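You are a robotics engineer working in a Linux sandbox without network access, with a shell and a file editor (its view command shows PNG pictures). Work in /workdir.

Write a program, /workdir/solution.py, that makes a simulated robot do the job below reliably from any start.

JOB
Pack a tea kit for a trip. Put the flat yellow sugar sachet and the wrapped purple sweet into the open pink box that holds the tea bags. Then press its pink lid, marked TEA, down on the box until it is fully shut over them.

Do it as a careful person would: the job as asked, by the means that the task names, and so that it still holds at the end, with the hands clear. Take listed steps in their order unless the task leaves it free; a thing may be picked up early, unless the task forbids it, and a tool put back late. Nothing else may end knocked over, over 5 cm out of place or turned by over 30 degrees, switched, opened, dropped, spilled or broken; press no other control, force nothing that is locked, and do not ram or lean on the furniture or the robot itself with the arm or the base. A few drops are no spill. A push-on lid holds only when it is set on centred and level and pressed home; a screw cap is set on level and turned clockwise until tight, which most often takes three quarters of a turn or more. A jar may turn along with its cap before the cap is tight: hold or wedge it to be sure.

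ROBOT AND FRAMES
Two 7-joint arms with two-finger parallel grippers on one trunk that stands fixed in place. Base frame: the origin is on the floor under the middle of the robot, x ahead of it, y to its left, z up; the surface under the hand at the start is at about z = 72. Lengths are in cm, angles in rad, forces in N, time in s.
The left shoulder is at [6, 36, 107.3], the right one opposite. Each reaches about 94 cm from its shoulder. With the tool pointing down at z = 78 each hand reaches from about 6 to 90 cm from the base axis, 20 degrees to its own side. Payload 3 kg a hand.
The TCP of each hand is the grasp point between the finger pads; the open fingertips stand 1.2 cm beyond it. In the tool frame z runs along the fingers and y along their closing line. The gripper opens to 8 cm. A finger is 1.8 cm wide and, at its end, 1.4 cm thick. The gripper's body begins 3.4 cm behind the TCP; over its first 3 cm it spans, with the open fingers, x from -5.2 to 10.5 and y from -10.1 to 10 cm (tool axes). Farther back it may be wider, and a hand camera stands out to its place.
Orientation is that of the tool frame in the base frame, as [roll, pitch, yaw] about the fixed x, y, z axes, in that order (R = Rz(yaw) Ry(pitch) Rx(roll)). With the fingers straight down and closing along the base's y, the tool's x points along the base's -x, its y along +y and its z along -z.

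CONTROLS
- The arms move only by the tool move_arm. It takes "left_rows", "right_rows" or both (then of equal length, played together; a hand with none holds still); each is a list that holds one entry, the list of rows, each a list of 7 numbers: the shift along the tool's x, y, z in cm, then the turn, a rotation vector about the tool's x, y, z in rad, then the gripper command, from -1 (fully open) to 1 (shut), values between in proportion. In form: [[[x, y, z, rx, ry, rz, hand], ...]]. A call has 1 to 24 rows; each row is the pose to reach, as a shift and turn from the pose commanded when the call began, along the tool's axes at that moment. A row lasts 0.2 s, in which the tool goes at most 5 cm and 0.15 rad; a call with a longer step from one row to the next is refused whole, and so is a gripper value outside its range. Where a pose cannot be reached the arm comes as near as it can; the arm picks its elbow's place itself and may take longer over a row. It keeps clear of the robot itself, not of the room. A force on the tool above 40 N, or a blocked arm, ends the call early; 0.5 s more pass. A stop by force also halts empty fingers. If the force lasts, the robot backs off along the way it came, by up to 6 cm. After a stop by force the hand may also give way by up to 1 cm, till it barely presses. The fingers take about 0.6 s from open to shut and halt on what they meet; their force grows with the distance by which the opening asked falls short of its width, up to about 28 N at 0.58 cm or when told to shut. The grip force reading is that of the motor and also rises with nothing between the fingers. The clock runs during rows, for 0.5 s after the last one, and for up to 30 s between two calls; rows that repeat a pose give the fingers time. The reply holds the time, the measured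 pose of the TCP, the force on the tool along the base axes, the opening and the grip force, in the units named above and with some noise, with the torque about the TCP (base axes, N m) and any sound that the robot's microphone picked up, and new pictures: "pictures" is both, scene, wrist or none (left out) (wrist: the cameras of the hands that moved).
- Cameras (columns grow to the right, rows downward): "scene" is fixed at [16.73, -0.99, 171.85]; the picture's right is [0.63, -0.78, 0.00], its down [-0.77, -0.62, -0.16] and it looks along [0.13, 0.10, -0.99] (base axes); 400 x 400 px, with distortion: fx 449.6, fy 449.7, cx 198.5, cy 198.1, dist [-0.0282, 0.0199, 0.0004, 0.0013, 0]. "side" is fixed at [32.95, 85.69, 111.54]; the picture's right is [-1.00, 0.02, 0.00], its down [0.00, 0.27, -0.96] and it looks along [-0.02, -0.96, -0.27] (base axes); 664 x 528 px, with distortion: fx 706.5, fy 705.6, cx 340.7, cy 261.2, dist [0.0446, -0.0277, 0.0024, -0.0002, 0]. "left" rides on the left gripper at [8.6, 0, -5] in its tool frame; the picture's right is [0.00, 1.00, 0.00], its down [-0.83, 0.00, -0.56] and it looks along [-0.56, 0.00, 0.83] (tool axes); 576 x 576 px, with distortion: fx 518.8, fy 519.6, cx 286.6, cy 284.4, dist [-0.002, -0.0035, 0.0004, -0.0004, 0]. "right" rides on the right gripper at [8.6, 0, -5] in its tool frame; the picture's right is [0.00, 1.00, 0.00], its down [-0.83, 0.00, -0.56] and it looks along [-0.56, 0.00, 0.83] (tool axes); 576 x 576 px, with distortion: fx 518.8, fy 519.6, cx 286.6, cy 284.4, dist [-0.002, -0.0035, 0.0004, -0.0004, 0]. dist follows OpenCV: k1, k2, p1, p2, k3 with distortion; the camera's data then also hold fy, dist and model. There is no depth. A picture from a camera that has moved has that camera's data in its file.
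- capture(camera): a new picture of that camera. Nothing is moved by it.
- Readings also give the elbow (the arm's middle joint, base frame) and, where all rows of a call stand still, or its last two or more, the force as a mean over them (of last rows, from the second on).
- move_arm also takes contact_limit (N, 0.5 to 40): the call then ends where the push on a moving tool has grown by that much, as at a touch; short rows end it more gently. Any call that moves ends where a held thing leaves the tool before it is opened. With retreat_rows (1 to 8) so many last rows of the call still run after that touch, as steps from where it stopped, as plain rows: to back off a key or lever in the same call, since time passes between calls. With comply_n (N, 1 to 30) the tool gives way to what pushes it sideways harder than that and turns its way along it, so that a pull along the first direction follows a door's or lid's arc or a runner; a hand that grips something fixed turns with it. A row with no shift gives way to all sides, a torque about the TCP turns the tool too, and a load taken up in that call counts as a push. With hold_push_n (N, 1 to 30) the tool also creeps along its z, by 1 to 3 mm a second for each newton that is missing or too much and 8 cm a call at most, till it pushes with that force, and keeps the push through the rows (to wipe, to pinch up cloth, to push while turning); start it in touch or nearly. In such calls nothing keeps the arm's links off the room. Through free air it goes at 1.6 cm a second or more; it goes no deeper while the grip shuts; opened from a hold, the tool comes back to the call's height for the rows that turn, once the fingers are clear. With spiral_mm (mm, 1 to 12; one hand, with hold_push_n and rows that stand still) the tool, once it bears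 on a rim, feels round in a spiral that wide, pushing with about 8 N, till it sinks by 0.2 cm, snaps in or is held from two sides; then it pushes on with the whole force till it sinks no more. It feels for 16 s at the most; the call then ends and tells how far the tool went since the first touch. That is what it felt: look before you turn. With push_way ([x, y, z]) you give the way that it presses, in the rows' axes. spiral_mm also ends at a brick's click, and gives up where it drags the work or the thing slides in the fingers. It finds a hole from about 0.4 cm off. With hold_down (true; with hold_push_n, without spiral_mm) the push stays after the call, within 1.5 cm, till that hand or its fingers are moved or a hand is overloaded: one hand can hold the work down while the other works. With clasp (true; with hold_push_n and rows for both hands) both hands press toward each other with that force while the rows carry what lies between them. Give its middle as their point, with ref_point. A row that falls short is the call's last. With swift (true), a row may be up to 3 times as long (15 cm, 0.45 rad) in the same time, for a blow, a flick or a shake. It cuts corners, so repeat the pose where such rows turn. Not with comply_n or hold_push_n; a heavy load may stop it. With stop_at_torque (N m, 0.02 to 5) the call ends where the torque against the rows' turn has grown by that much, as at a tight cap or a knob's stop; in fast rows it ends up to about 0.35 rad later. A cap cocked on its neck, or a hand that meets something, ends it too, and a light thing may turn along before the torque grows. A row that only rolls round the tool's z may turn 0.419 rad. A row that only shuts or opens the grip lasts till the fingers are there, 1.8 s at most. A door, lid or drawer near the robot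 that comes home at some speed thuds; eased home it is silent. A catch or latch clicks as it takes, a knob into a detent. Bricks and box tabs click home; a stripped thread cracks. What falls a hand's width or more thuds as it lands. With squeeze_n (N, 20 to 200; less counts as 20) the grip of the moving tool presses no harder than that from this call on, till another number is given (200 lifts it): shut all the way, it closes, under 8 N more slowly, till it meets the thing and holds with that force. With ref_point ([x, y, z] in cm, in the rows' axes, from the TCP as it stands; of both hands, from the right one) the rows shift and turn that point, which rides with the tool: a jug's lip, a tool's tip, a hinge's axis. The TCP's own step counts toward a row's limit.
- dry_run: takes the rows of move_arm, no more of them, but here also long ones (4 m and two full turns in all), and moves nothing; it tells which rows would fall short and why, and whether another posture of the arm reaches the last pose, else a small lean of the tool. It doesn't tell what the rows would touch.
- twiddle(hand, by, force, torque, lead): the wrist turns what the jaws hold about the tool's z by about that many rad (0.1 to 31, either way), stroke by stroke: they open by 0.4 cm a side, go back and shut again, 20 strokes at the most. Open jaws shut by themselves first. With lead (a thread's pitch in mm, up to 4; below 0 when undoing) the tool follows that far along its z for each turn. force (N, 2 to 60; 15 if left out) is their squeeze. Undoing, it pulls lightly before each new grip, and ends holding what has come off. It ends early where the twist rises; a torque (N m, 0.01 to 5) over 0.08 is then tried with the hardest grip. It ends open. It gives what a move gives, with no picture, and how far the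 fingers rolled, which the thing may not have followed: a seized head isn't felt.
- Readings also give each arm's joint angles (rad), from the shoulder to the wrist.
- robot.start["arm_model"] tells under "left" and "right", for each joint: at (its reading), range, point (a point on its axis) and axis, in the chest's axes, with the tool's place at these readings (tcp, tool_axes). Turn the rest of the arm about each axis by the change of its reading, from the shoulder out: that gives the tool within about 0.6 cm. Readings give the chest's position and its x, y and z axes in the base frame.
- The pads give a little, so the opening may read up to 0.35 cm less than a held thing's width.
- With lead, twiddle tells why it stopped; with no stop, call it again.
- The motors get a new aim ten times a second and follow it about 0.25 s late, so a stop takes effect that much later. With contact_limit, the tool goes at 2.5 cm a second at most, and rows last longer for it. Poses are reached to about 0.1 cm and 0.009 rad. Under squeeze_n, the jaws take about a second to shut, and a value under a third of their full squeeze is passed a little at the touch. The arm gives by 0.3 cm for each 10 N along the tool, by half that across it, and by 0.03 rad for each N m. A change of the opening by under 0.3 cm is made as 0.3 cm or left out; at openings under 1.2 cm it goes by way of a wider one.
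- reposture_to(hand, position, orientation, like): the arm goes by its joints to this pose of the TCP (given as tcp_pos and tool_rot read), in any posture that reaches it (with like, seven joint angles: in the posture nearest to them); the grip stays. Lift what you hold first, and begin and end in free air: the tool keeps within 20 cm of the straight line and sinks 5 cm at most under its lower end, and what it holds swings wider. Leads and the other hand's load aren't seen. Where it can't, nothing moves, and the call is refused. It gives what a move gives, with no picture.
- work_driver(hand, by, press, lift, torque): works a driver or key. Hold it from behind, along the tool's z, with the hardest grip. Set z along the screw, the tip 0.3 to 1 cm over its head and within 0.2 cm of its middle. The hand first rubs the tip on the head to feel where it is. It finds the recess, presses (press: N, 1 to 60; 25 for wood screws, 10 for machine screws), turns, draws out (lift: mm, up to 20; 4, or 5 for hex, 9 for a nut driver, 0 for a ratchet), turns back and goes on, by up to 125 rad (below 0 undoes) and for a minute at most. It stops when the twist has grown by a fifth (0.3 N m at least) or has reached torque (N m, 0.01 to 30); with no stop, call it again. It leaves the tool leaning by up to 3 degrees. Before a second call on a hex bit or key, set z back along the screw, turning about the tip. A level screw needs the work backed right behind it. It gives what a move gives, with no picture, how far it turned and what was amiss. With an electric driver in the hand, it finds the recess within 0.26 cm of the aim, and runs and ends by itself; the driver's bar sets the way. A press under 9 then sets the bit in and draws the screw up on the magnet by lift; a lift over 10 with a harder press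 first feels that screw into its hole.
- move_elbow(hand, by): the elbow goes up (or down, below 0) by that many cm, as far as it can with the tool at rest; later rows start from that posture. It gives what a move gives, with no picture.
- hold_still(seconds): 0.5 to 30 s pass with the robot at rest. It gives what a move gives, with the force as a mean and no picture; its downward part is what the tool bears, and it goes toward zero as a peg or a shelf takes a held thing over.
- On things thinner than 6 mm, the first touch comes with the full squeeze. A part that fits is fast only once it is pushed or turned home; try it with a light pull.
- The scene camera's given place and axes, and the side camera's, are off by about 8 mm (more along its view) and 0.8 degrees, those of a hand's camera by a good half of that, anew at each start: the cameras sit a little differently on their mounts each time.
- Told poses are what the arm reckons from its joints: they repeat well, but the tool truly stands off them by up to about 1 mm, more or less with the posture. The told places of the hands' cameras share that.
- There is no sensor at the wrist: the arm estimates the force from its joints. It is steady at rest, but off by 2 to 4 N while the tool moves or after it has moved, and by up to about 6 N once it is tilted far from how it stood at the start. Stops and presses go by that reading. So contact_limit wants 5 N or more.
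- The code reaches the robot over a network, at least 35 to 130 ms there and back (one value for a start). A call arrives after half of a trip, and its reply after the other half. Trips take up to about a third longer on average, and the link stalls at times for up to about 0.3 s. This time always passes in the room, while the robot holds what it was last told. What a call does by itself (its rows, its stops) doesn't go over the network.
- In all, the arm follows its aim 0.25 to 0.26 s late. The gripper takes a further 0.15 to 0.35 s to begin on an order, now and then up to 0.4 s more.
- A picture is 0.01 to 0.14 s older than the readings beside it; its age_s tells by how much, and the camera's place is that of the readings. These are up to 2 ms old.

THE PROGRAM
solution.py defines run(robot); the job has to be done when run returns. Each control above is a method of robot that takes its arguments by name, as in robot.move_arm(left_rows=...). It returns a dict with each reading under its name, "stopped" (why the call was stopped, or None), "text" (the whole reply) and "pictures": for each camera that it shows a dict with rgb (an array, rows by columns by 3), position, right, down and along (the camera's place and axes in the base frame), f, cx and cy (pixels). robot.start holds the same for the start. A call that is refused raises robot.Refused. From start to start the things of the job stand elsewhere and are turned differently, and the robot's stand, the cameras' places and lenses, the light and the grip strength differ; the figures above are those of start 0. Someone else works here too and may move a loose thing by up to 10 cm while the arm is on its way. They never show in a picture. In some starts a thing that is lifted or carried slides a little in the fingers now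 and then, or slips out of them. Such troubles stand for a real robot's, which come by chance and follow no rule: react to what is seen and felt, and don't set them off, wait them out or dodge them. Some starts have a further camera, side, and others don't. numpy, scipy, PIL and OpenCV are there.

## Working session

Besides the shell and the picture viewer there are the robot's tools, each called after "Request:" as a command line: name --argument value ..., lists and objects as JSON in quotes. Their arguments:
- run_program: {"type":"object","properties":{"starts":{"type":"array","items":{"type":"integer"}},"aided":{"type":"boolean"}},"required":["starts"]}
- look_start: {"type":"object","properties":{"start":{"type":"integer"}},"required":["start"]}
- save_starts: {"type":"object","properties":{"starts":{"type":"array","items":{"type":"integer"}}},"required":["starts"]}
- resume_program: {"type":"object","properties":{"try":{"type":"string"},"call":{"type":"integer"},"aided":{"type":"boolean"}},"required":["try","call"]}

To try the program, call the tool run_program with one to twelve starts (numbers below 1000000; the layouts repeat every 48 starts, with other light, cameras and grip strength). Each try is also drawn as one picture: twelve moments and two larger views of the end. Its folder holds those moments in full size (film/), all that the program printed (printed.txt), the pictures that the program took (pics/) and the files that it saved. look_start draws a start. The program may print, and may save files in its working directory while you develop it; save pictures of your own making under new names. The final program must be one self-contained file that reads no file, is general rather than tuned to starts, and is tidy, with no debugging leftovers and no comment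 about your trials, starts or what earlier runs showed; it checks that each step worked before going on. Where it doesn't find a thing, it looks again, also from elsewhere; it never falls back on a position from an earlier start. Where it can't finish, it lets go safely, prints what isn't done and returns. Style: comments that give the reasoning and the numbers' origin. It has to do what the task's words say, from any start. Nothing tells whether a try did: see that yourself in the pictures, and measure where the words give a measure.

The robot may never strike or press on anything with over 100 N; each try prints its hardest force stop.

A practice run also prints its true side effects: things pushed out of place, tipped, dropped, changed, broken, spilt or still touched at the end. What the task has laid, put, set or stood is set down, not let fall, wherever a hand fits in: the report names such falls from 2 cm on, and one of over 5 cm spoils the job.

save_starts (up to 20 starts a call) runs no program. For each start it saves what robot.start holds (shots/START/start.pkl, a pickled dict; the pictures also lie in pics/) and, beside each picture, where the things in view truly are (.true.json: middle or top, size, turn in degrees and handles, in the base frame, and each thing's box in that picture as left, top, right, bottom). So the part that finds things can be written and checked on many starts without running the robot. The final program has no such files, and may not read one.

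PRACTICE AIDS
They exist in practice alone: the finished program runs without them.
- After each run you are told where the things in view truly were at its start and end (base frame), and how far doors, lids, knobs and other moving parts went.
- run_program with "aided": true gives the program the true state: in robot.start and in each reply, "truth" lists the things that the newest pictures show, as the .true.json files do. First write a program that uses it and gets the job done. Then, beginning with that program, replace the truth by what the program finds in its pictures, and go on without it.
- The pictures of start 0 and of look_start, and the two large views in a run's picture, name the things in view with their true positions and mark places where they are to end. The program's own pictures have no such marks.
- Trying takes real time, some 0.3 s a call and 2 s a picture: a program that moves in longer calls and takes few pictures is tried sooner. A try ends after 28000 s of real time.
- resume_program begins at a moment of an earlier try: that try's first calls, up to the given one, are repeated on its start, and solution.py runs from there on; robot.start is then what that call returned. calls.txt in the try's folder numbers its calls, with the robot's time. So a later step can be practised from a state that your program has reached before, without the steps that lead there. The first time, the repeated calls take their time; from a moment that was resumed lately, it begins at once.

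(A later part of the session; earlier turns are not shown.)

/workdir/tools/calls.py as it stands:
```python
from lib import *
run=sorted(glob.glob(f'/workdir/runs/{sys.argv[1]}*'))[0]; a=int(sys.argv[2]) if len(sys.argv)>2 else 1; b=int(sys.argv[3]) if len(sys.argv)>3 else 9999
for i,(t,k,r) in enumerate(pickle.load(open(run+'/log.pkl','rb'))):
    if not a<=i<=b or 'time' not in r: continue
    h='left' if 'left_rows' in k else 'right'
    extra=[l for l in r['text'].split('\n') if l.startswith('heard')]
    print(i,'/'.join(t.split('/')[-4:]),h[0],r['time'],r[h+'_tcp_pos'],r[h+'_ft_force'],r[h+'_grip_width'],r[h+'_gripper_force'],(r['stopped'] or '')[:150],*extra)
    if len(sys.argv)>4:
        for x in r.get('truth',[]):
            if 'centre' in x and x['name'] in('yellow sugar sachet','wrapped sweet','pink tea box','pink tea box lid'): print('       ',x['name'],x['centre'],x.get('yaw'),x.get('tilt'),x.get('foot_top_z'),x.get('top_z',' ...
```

Request:
run_program --starts '[0,2,3,4]' --aided true

```text
start 0: the program ran to its end; ended at 438 s after 240 calls; force stops 0; side effects: none; picture: runs/018_start0/film.png
truly, at the start (base frame, cm): yellow sugar sachet middle [40.0, -10.0, 72.3]; pink tea box top [26.7, 1.6, 72.3], turned -101.0 degrees; wrapped sweet middle [53.4, -12.4, 72.5], turned -89.0 degrees; pink tea box middle [26.7, 1.6, 74.3], turned -101.0 degrees; gold-banded cup middle [54.2, 27.8, 75.5], turned 165.0 degrees; gold-banded cup middle [56.6, 17.6, 75.5], turned 175.0 degrees; pink tea box lid middle [39.0, 29.0, 72.5], turned -90.0 degrees; pink sugar box lid middle [61.5, -5.0, 76.5], turned 28.0 degrees; sponge middle [57.0, -28.0, 73.6]; water bottle middle [70.0, -31.0, 82.6], turned -90.0 degrees; pink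 sugar box middle [61.5, -5.0, 74.3], turned 28.0 degrees; black napkin holder middle [72.5, 11.5, 75.7], turned -140.0 degrees; small paper scrap middle [70.4, 42.7, 72.1], its own corners [[69.9, 43.8, 72.1], [69.9, 41.6, 72.1], [70.9, 41.6, 72.1], [70.9, 43.8, 72.0]], 100% lying open; teaspoon middle [59.0, -41.0, 72.7], turned -1.0 degrees; tea bag middle [26.7, 1.6, 74.4]; kettle base contact middle [81.5, -8.0, 74.6], slid to -0.0 (shut 0.0, open 0.4)
truly, at the end (base frame, cm): yellow sugar sachet middle [40.0, -10.1, 72.3]; pink tea box top [26.7, 1.6, 72.3], turned -101.0 degrees; wrapped sweet middle [53.4, -12.4, 72.5], turned -89.0 degrees; pink tea box middle [26.7, 1.6, 74.3], turned -101.0 degrees; teaspoon middle [60.0, -46.0, 72.7], turned 3.0 degrees; teaspoon middle [59.0, -41.0, 72.7], turned -1.0 degrees; gold-banded cup middle [54.2, 27.8, 75.5], turned 165.0 degrees
truly, parts that move: kettle base contact slides from 0 (shut) to 4 (open) mm: -0 at the start, -0 to -0 on the way, -0 at the end; socket switch turns from 0 (shut) to 14 (open) degrees: 0 at the start, 0 to 0 on the way, 0 at the end
0 held after 33 calls; box [26.7  1.6]
DROP 0 lid [39.5, -3.2, 72.5] yaw -118 tilt 180 [72.0, 73.1] rel [ -2.2 -13.4] -17 call 45
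Setback: the lid had to be moved to a better place first.
1 held after 51 calls; box [26.7  1.6]
DROP 1 lid [28.6, 4.7, 77.1] yaw -123 tilt 180 [76.6, 77.7] rel [ 3.4 -1.2] -22 call 104
Setback: the lid is nowhere to be seen.
Setback: the lid is nowhere to be seen.
FAILED lid [28.6, 4.7, 77.1] yaw -123 tilt 180 [76.6, 77.7]

start 2: the program ran to its end; ended at 883 s after 461 calls; force stops 0; side effects: none; picture: runs/018_start2/film.png
truly, at the start (base frame, cm): yellow sugar sachet middle [40.0, -10.0, 72.3]; pink tea box top [41.4, 9.0, 72.3], turned -66.0 degrees; wrapped sweet middle [35.4, -21.9, 72.5], turned -34.0 degrees; pink tea box middle [41.4, 9.0, 74.3], turned -66.0 degrees; lid middle [70.0, -31.0, 93.0], turned -90.0 degrees; water bottle middle [70.0, -31.0, 82.6], turned -90.0 degrees; sponge middle [57.0, -28.0, 73.6]; pink sugar box lid middle [61.5, -5.0, 76.5], turned 28.0 degrees; gold-banded cup middle [54.2, 27.8, 75.5], turned 165.0 degrees; teaspoon middle [59.0, -41.0, 72.7], turned -1.0 degrees; pink sugar box middle [61.5, -5.0, 74.3], turned 28.0 degrees; gold-banded cup middle [56.6, 17.6, 75.5], turned 175.0 degrees; black kettle base cord middle [82.4, -29.6, 72.9]; teaspoon middle [60.0, -46.0, 72.7], turned 3.0 degrees; pink tea box lid middle [39.0, 29.0, 72.5], turned -90.0 degrees; kettle base contact middle [81.5, -8.0, 74.6], slid to -0.0 (shut 0.0, open 0.4)
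truly, at the end (base frame, cm): yellow sugar sachet middle [40.0, -10.0, 72.3]; pink tea box top [41.3, 8.9, 72.3], turned -66.0 degrees; wrapped sweet middle [35.4, -21.9, 72.5], turned -34.0 degrees; pink tea box middle [41.3, 8.9, 74.3], turned -66.0 degrees; teaspoon middle [60.0, -46.0, 72.7], turned 3.0 degrees; teaspoon middle [59.0, -41.0, 72.7], turned -1.0 degrees; gold-banded cup middle [54.2, 27.8, 75.5], turned 165.0 degrees
truly, parts that move: kettle base contact slides from 0 (shut) to 4 (open) mm: -0 at the start, -0 to -0 on the way, -0 at the end; socket switch turns from 0 (shut) to 14 (open) degrees: 0 at the start, 0 to 0 on the way, 0 at the end
0 held after 32 calls; box [41.4  9. ]
DROP 0 lid [42.6, 11.6, 76.9] yaw -70 tilt 11 [75.2, 78.5] rel [ 1.9 -2.2] -5 call 44
1 held after 18 calls; box [41.4  9. ]
DROP 1 lid [52.4, 7.3, 72.5] yaw -98 tilt 180 [72.0, 73.1] rel [-6.1 -9.3] -33 call 71
Setback: the lid had to be pushed free first.
Setback: the lid had to be pushed free first.
Setback: the lid had to be pushed free first.
Setback: the lid had to be moved to a better place first.
2 held after 100 calls; box [41.4  9. ]
DROP 2 lid [50.3, 6.6, 72.5] yaw -96 tilt 180 [72.0, 73.1] rel [-5.9 -7.1] -31 call 179
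Setback: the lid had to be pushed free first.
Setback: the lid had to be moved to a better place first.
3 held after 65 calls; box [41.4  9. ]
DROP 3 lid [47.3, 13.0, 72.5] yaw -67 tilt 180 [72.0, 73.1] rel [ 1.2 -7. ] -2 call 252
Setback: the lid had to be pushed free first.
Setback: the lid had to be moved to a better place first.
4 held after 66 calls; box [41.4  9. ]
DROP 4 lid [40.6, 17.5, 75.1] yaw -61 tilt 149 [71.9, 78.3] rel [ 8.1 -2.8] 4 call 326
Setback: the lid is nowhere to be seen.
Setback: the lid is nowhere to be seen.
FAILED lid [40.6, 17.5, 75.1] yaw -61 tilt 149 [71.9, 78.3]

start 3: the program ran to its end; ended at 746 s after 396 calls; force stops 0; side effects: tea box/cap is still touched; picture: runs/018_start3/film.png
truly, at the start (base frame, cm): yellow sugar sachet middle [45.0, -15.0, 72.3]; pink tea box top [42.0, 12.4, 72.3], turned 91.0 degrees; wrapped sweet middle [30.5, 1.4, 72.5], turned -33.0 degrees; pink tea box middle [42.0, 12.4, 74.3], turned 91.0 degrees; tea bag middle [42.0, 12.4, 74.4]; gold-banded cup middle [59.2, 22.9, 75.5], turned 165.0 degrees; tea bag middle [42.0, 12.4, 73.6]; tea bag middle [42.0, 12.4, 72.8]; pink sugar box lid middle [66.5, -10.0, 76.5], turned 28.0 degrees; pink tea box lid middle [44.0, 24.0, 72.5], turned -90.0 degrees; small paper scrap middle [75.4, 37.7, 72.1], its own corners [[74.9, 38.8, 72.1], [74.9, 36.6, 72.1], [75.9, 36.6, 72.1], [75.9, 38.8, 72.0]], 100% lying open; pink sugar box middle [66.5, -10.0, 74.3], turned 28.0 degrees; gold-banded cup middle [61.6, 12.6, 75.5], turned 175.0 degrees
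truly, at the end (base frame, cm): yellow sugar sachet middle [45.0, -15.0, 72.3]; pink tea box top [41.2, 14.8, 72.3], turned 90.0 degrees; wrapped sweet middle [30.5, 1.4, 72.5], turned -33.0 degrees; pink tea box middle [41.2, 14.8, 74.3], turned 90.0 degrees; pink tea box lid middle [46.5, 24.0, 101.8], turned -82.0 degrees; tea bag middle [41.2, 14.7, 74.4]; gold-banded cup middle [59.2, 22.9, 75.5], turned 165.0 degrees; gold-banded cup middle [61.6, 12.6, 75.5], turned 175.0 degrees; teaspoon middle [65.0, -51.0, 72.7], turned 3.0 degrees; teaspoon middle [64.0, -46.0, 72.7], turned -1.0 degrees; sponge middle [62.0, -33.0, 73.6]
truly, parts that move: kettle base contact slides from 0 (shut) to 4 (open) mm: -0 at the start, -0 to -0 on the way, -0 at the end
.8] yaw -85 tilt 40 [72.0, 77.6] rel [-0.8 -6.4] -3 call 226
Setback: the lid had to be pushed free first.
Setback: the lid had to be pushed free first.
Setback: the lid had to be pushed free first.
Setback: the lid had to be pushed free first.
Setback: the left arm was stopped: stopped in row 15 (left hand): the force on the tool changed by as much as was asked; the commanded pose now lies on the row's line, as far along as the tool got.
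Setback: the left arm was stopped: stopped in row 15 (left hand): the force on the tool changed by as much as was asked; the commanded pose now lies on the row's line, as far along as the tool got.
Setback: row 1 steps farther than a row can; nothing moved.
Setback: row 1 steps farther than a row can; nothing moved.
Setback: row 1 steps farther than a row can; nothing moved.
Setback: row 1 steps farther than a row can; nothing moved.
Setback: row 1 steps farther than a row can; nothing moved.
Setback: row 1 steps farther than a row can; nothing moved.
FAILED lid [46.4, 24.0, 85.8] yaw -82 tilt 17 [83.7, 87.8]
Setback: row 1 steps farther than a row can; nothing moved.
Setback: row 1 steps farther than a row can; nothing moved.
Setback: row 1 steps farther than a row can; nothing moved.
Setback: row 1 steps farther than a row can; nothing moved.
Setback: row 1 steps farther than a row can; nothing moved.
Setback: row 1 steps farther than a row can; nothing moved.
Setback: row 1 steps farther than a row can; nothing moved.
Setback: row 1 steps farther than a row can; nothing moved.
Setback: row 1 steps farther than a row can; nothing moved.
Setback: row 1 steps farther than a row can; nothing moved.
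Setback: row 1 steps farther than a row can; nothing moved.
Setback: row 1 steps farther than a row can; nothing moved.
Setback: row 1 steps farther than a row can; nothing moved.
Setback: row 1 steps farther than a row can; nothing moved.
Setback: row 1 steps farther than a row can; nothing moved.
Setback: row 1 steps farther than a row can; nothing moved.
Setback: row 1 steps farther than a row can; nothing moved.
Setback: row 1 steps farther than a row can; nothing moved.
Setback: row 1 steps farther than a row can; nothing moved.
Setback: row 1 steps farther than a row can; nothing moved.
Setback: row 1 steps farther than a row can; nothing moved.
Setback: row 1 steps farther than a row can; nothing moved.
Setback: row 1 steps farther than a row can; nothing moved.
Setback: row 1 steps farther than a row can; nothing moved.

start 4: the program ran to its end; ended at 486 s after 241 calls; force stops 0; side effects: none; picture: runs/018_start4/film.png
truly, at the start (base frame, cm): yellow sugar sachet middle [45.0, -15.0, 72.3]; pink tea box top [49.5, 3.5, 72.3], turned 8.0 degrees; wrapped sweet middle [34.0, 0.6, 72.5], turned -119.0 degrees; pink tea box middle [49.5, 3.5, 74.3], turned 8.0 degrees; pink sugar box lid middle [66.5, -10.0, 76.5], turned 28.0 degrees; sponge middle [62.0, -33.0, 73.6]; gold-banded cup middle [59.2, 22.8, 75.5], turned 165.0 degrees; pink sugar box middle [66.5, -10.0, 74.3], turned 28.0 degrees; water bottle middle [75.0, -36.0, 82.6], turned -90.0 degrees; gold-banded cup middle [61.6, 12.6, 75.5], turned 175.0 degrees; pink tea box lid middle [44.0, 24.0, 72.5], turned -90.0 degrees; tea bag middle [49.5, 3.5, 74.4]; tea bag middle [49.5, 3.5, 73.6]; tea bag middle [49.5, 3.5, 72.8]; kettle base contact middle [86.5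, -13.0, 74.6], slid to -0.0 (shut 0.0, open 0.4); small paper scrap middle [75.4, 37.7, 72.1], its own corners [[74.9, 38.8, 72.1], [74.9, 36.6, 72.1], [75.9, 36.6, 72.1], [75.9, 38.8, 72.0]], 100% lying open
truly, at the end (base frame, cm): yellow sugar sachet middle [45.0, -15.0, 72.3]; pink tea box top [49.5, 3.2, 72.3], turned 7.0 degrees; wrapped sweet middle [34.0, 0.6, 72.5], turned -119.0 degrees; pink tea box middle [49.5, 3.2, 74.3], turned 7.0 degrees; teaspoon middle [65.0, -51.0, 72.7], turned 3.0 degrees; teaspoon middle [64.0, -46.0, 72.7], turned -1.0 degrees; sponge middle [62.0, -33.0, 73.6]
truly, parts that move: kettle base contact slides from 0 (shut) to 4 (open) mm: -0 at the start, -0 to -0 on the way, -0 at the end
0 held after 32 calls; box [49.5  3.5]
DROP 0 lid [48.7, 12.5, 72.5] yaw -24 tilt 0 [72.0, 73.1] rel [0.3 9. ] -31 call 44
Setback: the lid had to be moved to a better place first.
1 held after 48 calls; box [49.5  3.5]
DROP 1 lid [52.4, 8.8, 75.7] yaw 8 tilt 90 [72.0, 79.4] rel [3.5 4.9] 1 call 100
Setback: the lid is nowhere to be seen.
Setback: the lid is nowhere to be seen.
FAILED lid [52.4, 8.8, 75.7] yaw 8 tilt 90 [72.0, 79.4]
```

```bash
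cd /workdir && grep -v '^   \|again\|look' runs/018_start3/dbg.txt | cut -c1-170 | head -70
```

```text
  calib left [-0.111 -0.836 -0.008  0.788  0.03   0.088  0.     0.001  0.008] [0.95 1.   1.   0.89]
  mount left [8.42616, -0.70724, 4.94993, 1.87465, -1.88823, -0.57534]
  survey lid (array([44.12, 23.87, 72.  ]), 89.8) 4
  grasp [0. 0.] 0.39
  grip 7.35 18.9 [44.1  23.94 73.39]
0 held after 32 calls; box [42.1 12.3]
DROP 0 lid [47.5, 18.8, 74.9] yaw -142 tilt 28 [72.0, 77.7] rel [ 6.4 -5.5] -53 call 43
  survey lid (array([47.8 , 18.86, 74.2 ]), 37.8) 0
  grasp [0.   3.14] 0.36
  push 27 (1.12, array([51.5, 14.1]), array([47.8, 18.9]))
Setback: the lid had to be pushed free first.
  calib right [ 0.289 -0.012 -0.009 -0.106  0.288  0.047 -0.     0.004  0.013] [0.93 0.91 0.91 0.88]
  mount right [8.29523, 0.10601, 5.22623, 1.8688, -1.88999, -0.57196]
  survey lid (array([44.89, 23.25, 74.4 ]), 30.5) 0
  grasp [0.   3.14] 0.38
  push 47 (0.44, array([41.8, 28.4]), array([43.9, 24.9]))
Setback: the lid had to be pushed free first.
  survey lid (array([46.46, 20.99, 74.4 ]), 30.6) 0
  grasp [0.   3.14] 0.38
  push 36 (1.16, array([43.4, 26.2]), array([47.5, 19.2]))
Setback: the lid had to be pushed free first.
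  survey lid (array([49.5 , 14.43, 74.2 ]), 19.2) 0
  grasp [0.   3.14] 0.37
  push 24 (0.97, array([51.5,  8.7]), array([50.1, 12.6]))
Setback: the lid had to be pushed free first.
  survey lid (array([49.36, 17.72, 74.2 ]), 7.9) 0
  grasp [0.   3.14] 0.37
  push 24 (2.52, array([50.2, 11.8]), array([49.6, 15.8]))
Setback: the lid had to be pushed free first.
  survey lid (array([49.88, 18.28, 72.  ]), 5.9) 4
  grasp [0.   3.14] 0.37
  grip 7.35 19.5 [50.05 18.36 73.36]
1 held after 175 calls; box [40.4 14.7]
DROP 1 lid [46.9, 14.8, 74.8] yaw -85 tilt 40 [72.0, 77.6] rel [-0.8 -6.4] -3 call 226
  survey lid (array([47.26, 14.76, 74.2 ]), -85.3) 0
  grasp [-1.5  0. ] -3.02
  push 24 (1.15, array([47.9,  7.5]), array([47.5, 11.5]))
Setback: the lid had to be pushed free first.
  survey lid (array([46.58, 17.96, 74.2 ]), -85.5) 0
  grasp [-2.8  0. ] -0.56
  push 34 (0.86, array([47.2, 10.7]), array([46.8, 14.7]))
Setback: the lid had to be pushed free first.
  survey lid (array([45.94, 21.09, 74.2 ]), -85.5) 0
  grasp [0. 0.] -0.47
  push 34 (3.73, array([39.9, 20.6]), array([44. , 20.9]))
Setback: the lid had to be pushed free first.
  survey lid (array([48.73, 20.82, 72.  ]), -82.2) 4
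  grasp [-1.5  0. ] -0.47
  push 20 (2.55, array([49.7, 13.6]), array([49.2, 17.6]))
Setback: the lid had to be pushed free first.
  survey lid (array([48.47, 23.93, 72.  ]), -82.5) 4
  grasp [-2.8   3.14] 0.23
  grip 7.35 19.1 [48.14 26.77 73.46]
  aside [46.3 23.9] -1.58
Setback: the left arm was stopped: stopped in row 15 (left hand): the force on the tool changed by as much as was asked; the commanded pose now lies on the row's line, as
  aside [46.5 23.9] -1.93
Setback: the left arm was stopped: stopped in row 15 (left hand): the force on the tool changed by as much as was asked; the commanded pose now lies on the row's line, as
Setback: row 1 steps farther than a row can; nothing moved.
Setback: row 1 steps farther than a row can; nothing moved.
Setback: row 1 steps farther than a row can; nothing moved.
Setback: row 1 steps farther than a row can; nothing moved.
Setback: row 1 steps farther than a row can; nothing moved.
Setback: row 1 steps farther than a row can; nothing moved.
FAILED lid [46.4, 24.0, 85.8] yaw -82 tilt 17 [83.7, 87.8]
  aside [46.5 23.9] -1.93
Setback: row 1 steps farther than a row can; nothing moved.
  aside [46.5 23.9] -1.93
Setback: row 1 steps farther than a row can; nothing moved.
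  aside [46.5 23.9] -1.93
Setback: row 1 steps farther than a row can; nothing moved.
```

```bash
cd /workdir/tools && python3 calls.py 018_start3 226 396 t | grep -v 'sweet\|sachet' | awk '/^[0-9]/{l=$0; p=(l !~ /views_round|find/); if(p) print substr(l,1,170); next} p&&/lid/{print}' | tail -130
```

```text
292 pick/push_free/travel/follow r 627.4 [49.74, 13.5, 81.99] [0.5, 0.2, 0.5] 0.0 0.0 
        pink tea box lid [48.8, 20.9, 72.5] -82.0 0 [72.0, 73.1] 
293 pick/push_free/move/follow r 632.8 [49.7, 13.54, 77.24] [-0.5, -0.6, 0.8] 0.0 0.1 
        pink tea box lid [48.8, 20.9, 72.5] -82.0 0 [72.0, 73.1] 
294 pick/push_free/move/follow r 636.9 [49.78, 13.65, 73.85] [0.8, -1.1, 0.6] 0.0 0.1 
        pink tea box lid [48.8, 20.9, 72.5] -82.0 0 [72.0, 73.1] 
295 pick/push_free/move/follow r 640.3 [49.11, 17.6, 73.74] [0.6, -0.8, 0.1] 0.0 0.0 
        pink tea box lid [48.4, 24.1, 72.5] -82.0 0 [72.0, 73.1] 
296 pick/push_free/move/follow r 641.1 [49.32, 17.25, 74.06] [0.2, 0.1, 0.0] 0.0 0.0 
        pink tea box lid [48.4, 24.1, 72.5] -82.0 0 [72.0, 73.1] 
297 push_free/rise_to/move/follow r 643.3 [49.26, 17.22, 81.94] [1.2, -1.1, -2.2] 0.0 0.1 
        pink tea box lid [48.4, 24.1, 72.5] -82.0 0 [72.0, 73.1] 
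298 withdraw/rise_to/move/follow r 644.0 [49.29, 17.21, 82.03] [1.7, -1.0, -1.4] 0.0 0.1 
        pink tea box lid [48.4, 24.1, 72.5] -82.0 0 [72.0, 73.1] 
299 travel/rise_to/move/follow r 646.0 [49.23, 17.2, 101.97] [1.5, -0.2, 0.2] 0.0 0.2 
        pink tea box lid [48.4, 24.1, 72.5] -82.0 0 [72.0, 73.1] 
300 use/park/travel/follow r 651.6 [46.66, -54.93, 102.02] [0.6, 0.3, 1.0] 0.0 0.0 
301 use/park/travel/follow r 652.7 [40.68, -59.76, 101.98] [1.5, 0.2, -0.3] 0.0 0.1 
303 look/look/move/follow l 657.5 [47.68, 29.01, 94.9] [-0.9, 0.3, 0.2] 0.0 30.0 
        pink tea box lid [48.4, 24.1, 72.5] -82.0 0 [72.0, 73.1] 
311 fetch/pick/travel/follow l 679.8 [48.11, 26.77, 81.94] [-0.5, -0.3, 0.3] 7.97 0.1 
        pink tea box lid [48.4, 24.1, 72.5] -82.0 0 [72.0, 73.1] 
312 look/look/move/follow l 680.6 [48.11, 26.76, 81.96] [-0.5, -0.4, 0.4] 7.97 0.0 
        pink tea box lid [48.4, 24.1, 72.5] -82.0 0 [72.0, 73.1] 
313 fetch/pick/move/follow l 682.9 [48.08, 26.71, 78.32] [0.2, 0.1, -0.5] 7.97 0.1 
        pink tea box lid [48.4, 24.1, 72.5] -82.0 0 [72.0, 73.1] 
314 look/look/move/follow l 683.6 [48.08, 26.74, 78.33] [0.1, 0.0, -0.4] 7.97 0.1 
        pink tea box lid [48.4, 24.1, 72.5] -82.0 0 [72.0, 73.1] 
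315 fetch/pick/move/follow l 686.2 [48.09, 26.78, 75.0] [-0.9, 0.3, -0.1] 7.97 0.0 
        pink tea box lid [48.4, 24.1, 72.5] -82.0 0 [72.0, 73.1] 
316 fetch/pick/feel/follow l 688.6 [48.13, 26.75, 73.33] [-1.5, 0.4, 0.1] 7.97 0.1 
        pink tea box lid [48.4, 24.1, 72.5] -82.0 0 [72.0, 73.1] 
317 pick/grip/move/follow l 690.0 [48.14, 26.77, 73.46] [-1.3, 0.3, 0.1] 7.35 19.1 
        pink tea box lid [48.4, 24.1, 72.6] -82.0 0 [72.0, 73.2] 
318 pick/rise_to/move/follow l 691.2 [48.06, 26.75, 74.34] [-0.7, -0.6, -0.8] 7.35 19.2 
        pink tea box lid [48.3, 24.1, 73.5] -82.0 1 [72.9, 74.1] 
319 look/look/move/follow l 692.0 [48.07, 26.75, 74.34] [-0.8, -0.6, -0.9] 7.35 18.9 
        pink tea box lid [48.3, 24.1, 73.5] -82.0 1 [72.9, 74.1] 
320 travel/rise_to/move/follow l 693.2 [48.04, 26.82, 81.42] [-1.3, -0.5, -0.7] 7.35 19.7 
        pink tea box lid [48.3, 24.2, 80.6] -82.0 0 [80.0, 81.1] 
321 lay_aside/carry_to/travel/follow l 694.0 [45.99, 26.74, 81.42] [-1.1, -1.1, -0.3] 7.35 18.9 
        pink tea box lid [46.3, 24.1, 80.5] -82.0 0 [80.0, 81.1] 
322 look/look/move/follow l 694.8 [45.86, 26.73, 81.44] [-1.2, -1.3, 0.1] 7.35 19.3 
        pink tea box lid [46.2, 24.0, 80.6] -82.0 0 [80.0, 81.1] 
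323 fetch/lay_aside/move/follow l 698.8 [45.98, 26.56, 74.49] [-1.0, -0.2, 0.7] 7.38 19.3 stopped in row 15 (left hand): the force on the tool changed by as much as was a
        pink tea box lid [46.3, 24.1, 74.8] -82.0 28 [72.0, 77.7] 
324 look/look/move/follow l 699.6 [45.97, 26.64, 74.54] [-0.6, -0.5, 1.1] 7.38 19.8 
        pink tea box lid [46.3, 24.1, 74.9] -82.0 28 [72.0, 77.7] 
325 withdraw/rise_to/move/follow l 701.9 [45.88, 26.68, 81.93] [-0.4, -0.3, -1.1] 7.38 19.8 
        pink tea box lid [46.2, 24.2, 82.3] -82.0 28 [79.4, 85.1] 
326 travel/rise_to/move/follow l 702.8 [45.94, 26.7, 85.96] [-1.5, -0.3, -1.1] 7.38 20.0 
        pink tea box lid [46.2, 24.2, 86.3] -82.0 28 [83.5, 89.1] 
328 look/look/move/follow l 705.0 [39.8, 19.62, 95.07] [-0.9, -0.6, -0.7] 7.38 19.4 
        pink tea box lid [40.1, 17.1, 95.4] -82.0 27 [92.6, 98.1] 
329 lay_aside/carry_to/travel/follow l 706.7 [46.11, 26.35, 81.42] [-1.1, -0.4, -0.4] 7.38 19.9 
        pink tea box lid [46.4, 23.8, 81.8] -81.0 27 [78.9, 84.6] 
330 carry_to/travel/move/follow l 708.1 [46.15, 26.46, 81.55] [-0.9, -0.2, -1.1] 7.38 19.5 
        pink tea box lid [46.4, 24.1, 80.7] -82.0 2 [80.0, 81.4] 
331 look/look/move/follow l 708.9 [46.12, 26.43, 81.52] [-1.1, -0.1, -1.0] 7.38 20.3 
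        pink tea box lid [46.4, 24.0, 80.7] -82.0 2 [80.0, 81.4] 
332 fetch/lay_aside/move/follow l 712.6 [46.22, 26.34, 75.33] [-0.4, -0.4, 2.7] 7.38 19.7 stopped in row 15 (left hand): the force on the tool changed by as much as was a
        pink tea box lid [46.5, 24.0, 75.2] -82.0 18 [73.1, 77.2] 
333 look/look/move/follow l 713.4 [46.18, 26.43, 75.32] [-1.0, -0.3, 0.3] 7.38 19.5 
        pink tea box lid [46.4, 24.1, 75.2] -82.0 17 [73.1, 77.2] 
334 withdraw/rise_to/move/follow l 715.4 [46.14, 26.44, 81.99] [-1.5, 0.9, -0.5] 7.38 20.0 
        pink tea box lid [46.4, 24.1, 81.8] -82.0 17 [79.8, 83.9] 
335 travel/rise_to/move/follow l 716.4 [46.12, 26.42, 85.96] [-0.8, 0.1, -0.9] 7.38 19.4 
        pink tea box lid [46.4, 24.0, 85.8] -82.0 17 [83.7, 87.8] 
336 look/look/move/follow l 717.3 [46.12, 26.41, 85.95] [-0.9, 0.0, -0.8] 7.38 19.5 
        pink tea box lid [46.4, 24.0, 85.8] -82.0 17 [83.7, 87.8] 
337 look/look/move/follow l 718.2 [46.12, 26.41, 85.95] [-1.0, 0.0, -0.9] 7.38 19.8 
        pink tea box lid [46.4, 24.0, 85.8] -82.0 17 [83.7, 87.8] 
338 look/look/move/follow l 719.1 [46.13, 26.41, 85.95] [-1.0, 0.0, -0.8] 7.38 20.1 
        pink tea box lid [46.4, 24.0, 85.8] -82.0 17 [83.7, 87.8] 
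339 look/look/move/follow l 720.0 [46.12, 26.41, 85.95] [-0.9, 0.0, -0.8] 7.38 19.4 
        pink tea box lid [46.4, 24.0, 85.8] -82.0 17 [83.7, 87.8] 
340 look/look/move/follow l 721.0 [46.12, 26.41, 85.95] [-0.9, 0.0, -0.8] 7.38 20.0 
        pink tea box lid [46.4, 24.0, 85.8] -82.0 17 [83.7, 87.8] 
341 look/look/move/follow l 721.9 [46.12, 26.41, 85.95] [-0.9, -0.1, -0.8] 7.38 19.8 
        pink tea box lid [46.4, 24.0, 85.8] -82.0 17 [83.7, 87.8] 
342 look/look/move/follow l 722.8 [46.12, 26.41, 85.95] [-0.9, 0.0, -0.8] 7.38 20.4 
        pink tea box lid [46.4, 24.0, 85.8] -82.0 17 [83.7, 87.8] 
343 look/look/move/follow l 723.8 [46.12, 26.41, 85.95] [-0.9, 0.0, -0.8] 7.38 19.7 
        pink tea box lid [46.4, 24.0, 85.8] -82.0 17 [83.7, 87.8] 
344 look/look/move/follow l 724.7 [46.12, 26.41, 85.95] [-0.9, 0.0, -0.8] 7.38 20.0 
        pink tea box lid [46.4, 24.0, 85.8] -82.0 17 [83.7, 87.8] 
345 look/look/move/follow l 725.6 [46.12, 26.41, 85.95] [-0.9, 0.0, -0.8] 7.38 19.6 
        pink tea box lid [46.4, 24.0, 85.8] -82.0 17 [83.7, 87.8] 
346 look/look/move/follow l 726.6 [46.12, 26.41, 85.95] [-1.0, 0.0, -0.8] 7.38 19.5 
        pink tea box lid [46.4, 24.0, 85.8] -82.0 17 [83.7, 87.8] 
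347 look/look/move/follow l 727.5 [46.12, 26.41, 85.95] [-0.9, 0.0, -0.8] 7.38 19.8 
        pink tea box lid [46.4, 24.0, 85.8] -82.0 17 [83.7, 87.8] 
348 look/look/move/follow l 728.4 [46.12, 26.41, 85.95] [-1.0, 0.0, -0.7] 7.38 19.4 
        pink tea box lid [46.4, 24.0, 85.8] -82.0 17 [83.7, 87.8] 
349 look/look/move/follow l 729.4 [46.12, 26.41, 85.95] [-0.9, 0.0, -0.7] 7.38 19.3 
        pink tea box lid [46.4, 24.0, 85.8] -82.0 17 [83.7, 87.8] 
350 look/look/move/follow l 730.3 [46.12, 26.41, 85.95] [-0.9, 0.0, -0.8] 7.38 19.7 
        pink tea box lid [46.4, 24.0, 85.8] -82.0 17 [83.7, 87.8] 
351 look/look/move/follow l 731.2 [46.12, 26.41, 85.95] [-0.9, 0.0, -0.8] 7.38 19.4 
        pink tea box lid [46.4, 24.0, 85.8] -82.0 17 [83.7, 87.8] 
352 look/look/move/follow l 732.2 [46.13, 26.41, 85.95] [-0.9, 0.0, -0.7] 7.38 19.6 
        pink tea box lid [46.4, 24.0, 85.8] -82.0 17 [83.7, 87.8] 
353 look/look/move/follow l 733.1 [46.12, 26.41, 85.95] [-0.9, 0.0, -0.7] 7.38 19.8 
        pink tea box lid [46.4, 24.0, 85.8] -82.0 17 [83.7, 87.8] 
354 travel/rise_to/move/follow l 735.0 [46.17, 26.4, 102.03] [-0.7, 0.4, -2.2] 7.38 19.9 
        pink tea box lid [46.5, 24.0, 101.9] -82.0 17 [99.8, 103.9] 
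355 look/look/move/follow l 735.8 [46.17, 26.39, 101.99] [-0.9, 0.3, -2.1] 7.38 19.4 
        pink tea box lid [46.5, 24.0, 101.8] -82.0 17 [99.8, 103.9] 
356 look/look/move/follow l 736.7 [46.17, 26.39, 101.99] [-0.9, 0.3, -2.1] 7.38 19.1 
        pink tea box lid [46.5, 24.0, 101.8] -82.0 17 [99.8, 103.9] 
357 look/look/move/follow l 737.6 [46.17, 26.39, 101.99] [-0.9, 0.2, -2.1] 7.38 19.7 
        pink tea box lid [46.5, 24.0, 101.8] -82.0 17 [99.8, 103.9] 
358 look/look/move/follow l 738.6 [46.17, 26.39, 101.99] [-0.9, 0.2, -2.2] 7.38 19.4 
        pink tea box lid [46.5, 24.0, 101.8] -82.0 17 [99.8, 103.9] 
359 look/look/move/follow l 739.5 [46.17, 26.39, 101.99] [-0.9, 0.2, -2.1] 7.38 19.6 
        pink tea box lid [46.5, 24.0, 101.8] -82.0 17 [99.8, 103.9] 
360 look/look/move/follow l 740.5 [46.17, 26.39, 101.99] [-1.0, 0.2, -2.1] 7.38 19.7 
        pink tea box lid [46.5, 24.0, 101.8] -82.0 17 [99.8, 103.9] 
361 look/look/move/follow l 741.4 [46.17, 26.39, 101.99] [-0.9, 0.1, -2.1] 7.38 19.6 
        pink tea box lid [46.5, 24.0, 101.8] -82.0 17 [99.8, 103.9] 
362 look/look/move/follow l 742.4 [46.17, 26.38, 101.99] [-0.9, 0.2, -2.1] 7.38 19.9 
        pink tea box lid [46.5, 24.0, 101.8] -82.0 17 [99.8, 103.9] 
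363 look/look/move/follow l 743.3 [46.17, 26.38, 101.99] [-0.9, 0.2, -2.1] 7.38 20.3 
        pink tea box lid [46.5, 24.0, 101.8] -82.0 17 [99.8, 103.9] 
364 look/look/move/follow l 744.2 [46.17, 26.39, 101.99] [-0.9, 0.2, -2.1] 7.38 19.5 
        pink tea box lid [46.5, 24.0, 101.8] -82.0 17 [99.8, 103.9] 
365 look/look/move/follow l 745.1 [46.17, 26.39, 101.99] [-0.9, 0.2, -2.1] 7.38 19.3 
        pink tea box lid [46.5, 24.0, 101.8] -82.0 17 [99.8, 103.9] 
366 look/look/move/follow l 746.1 [46.17, 26.39, 101.99] [-0.9, 0.2, -2.1] 7.38 19.9 
        pink tea box lid [46.5, 24.0, 101.8] -82.0 17 [99.8, 103.9] 
```

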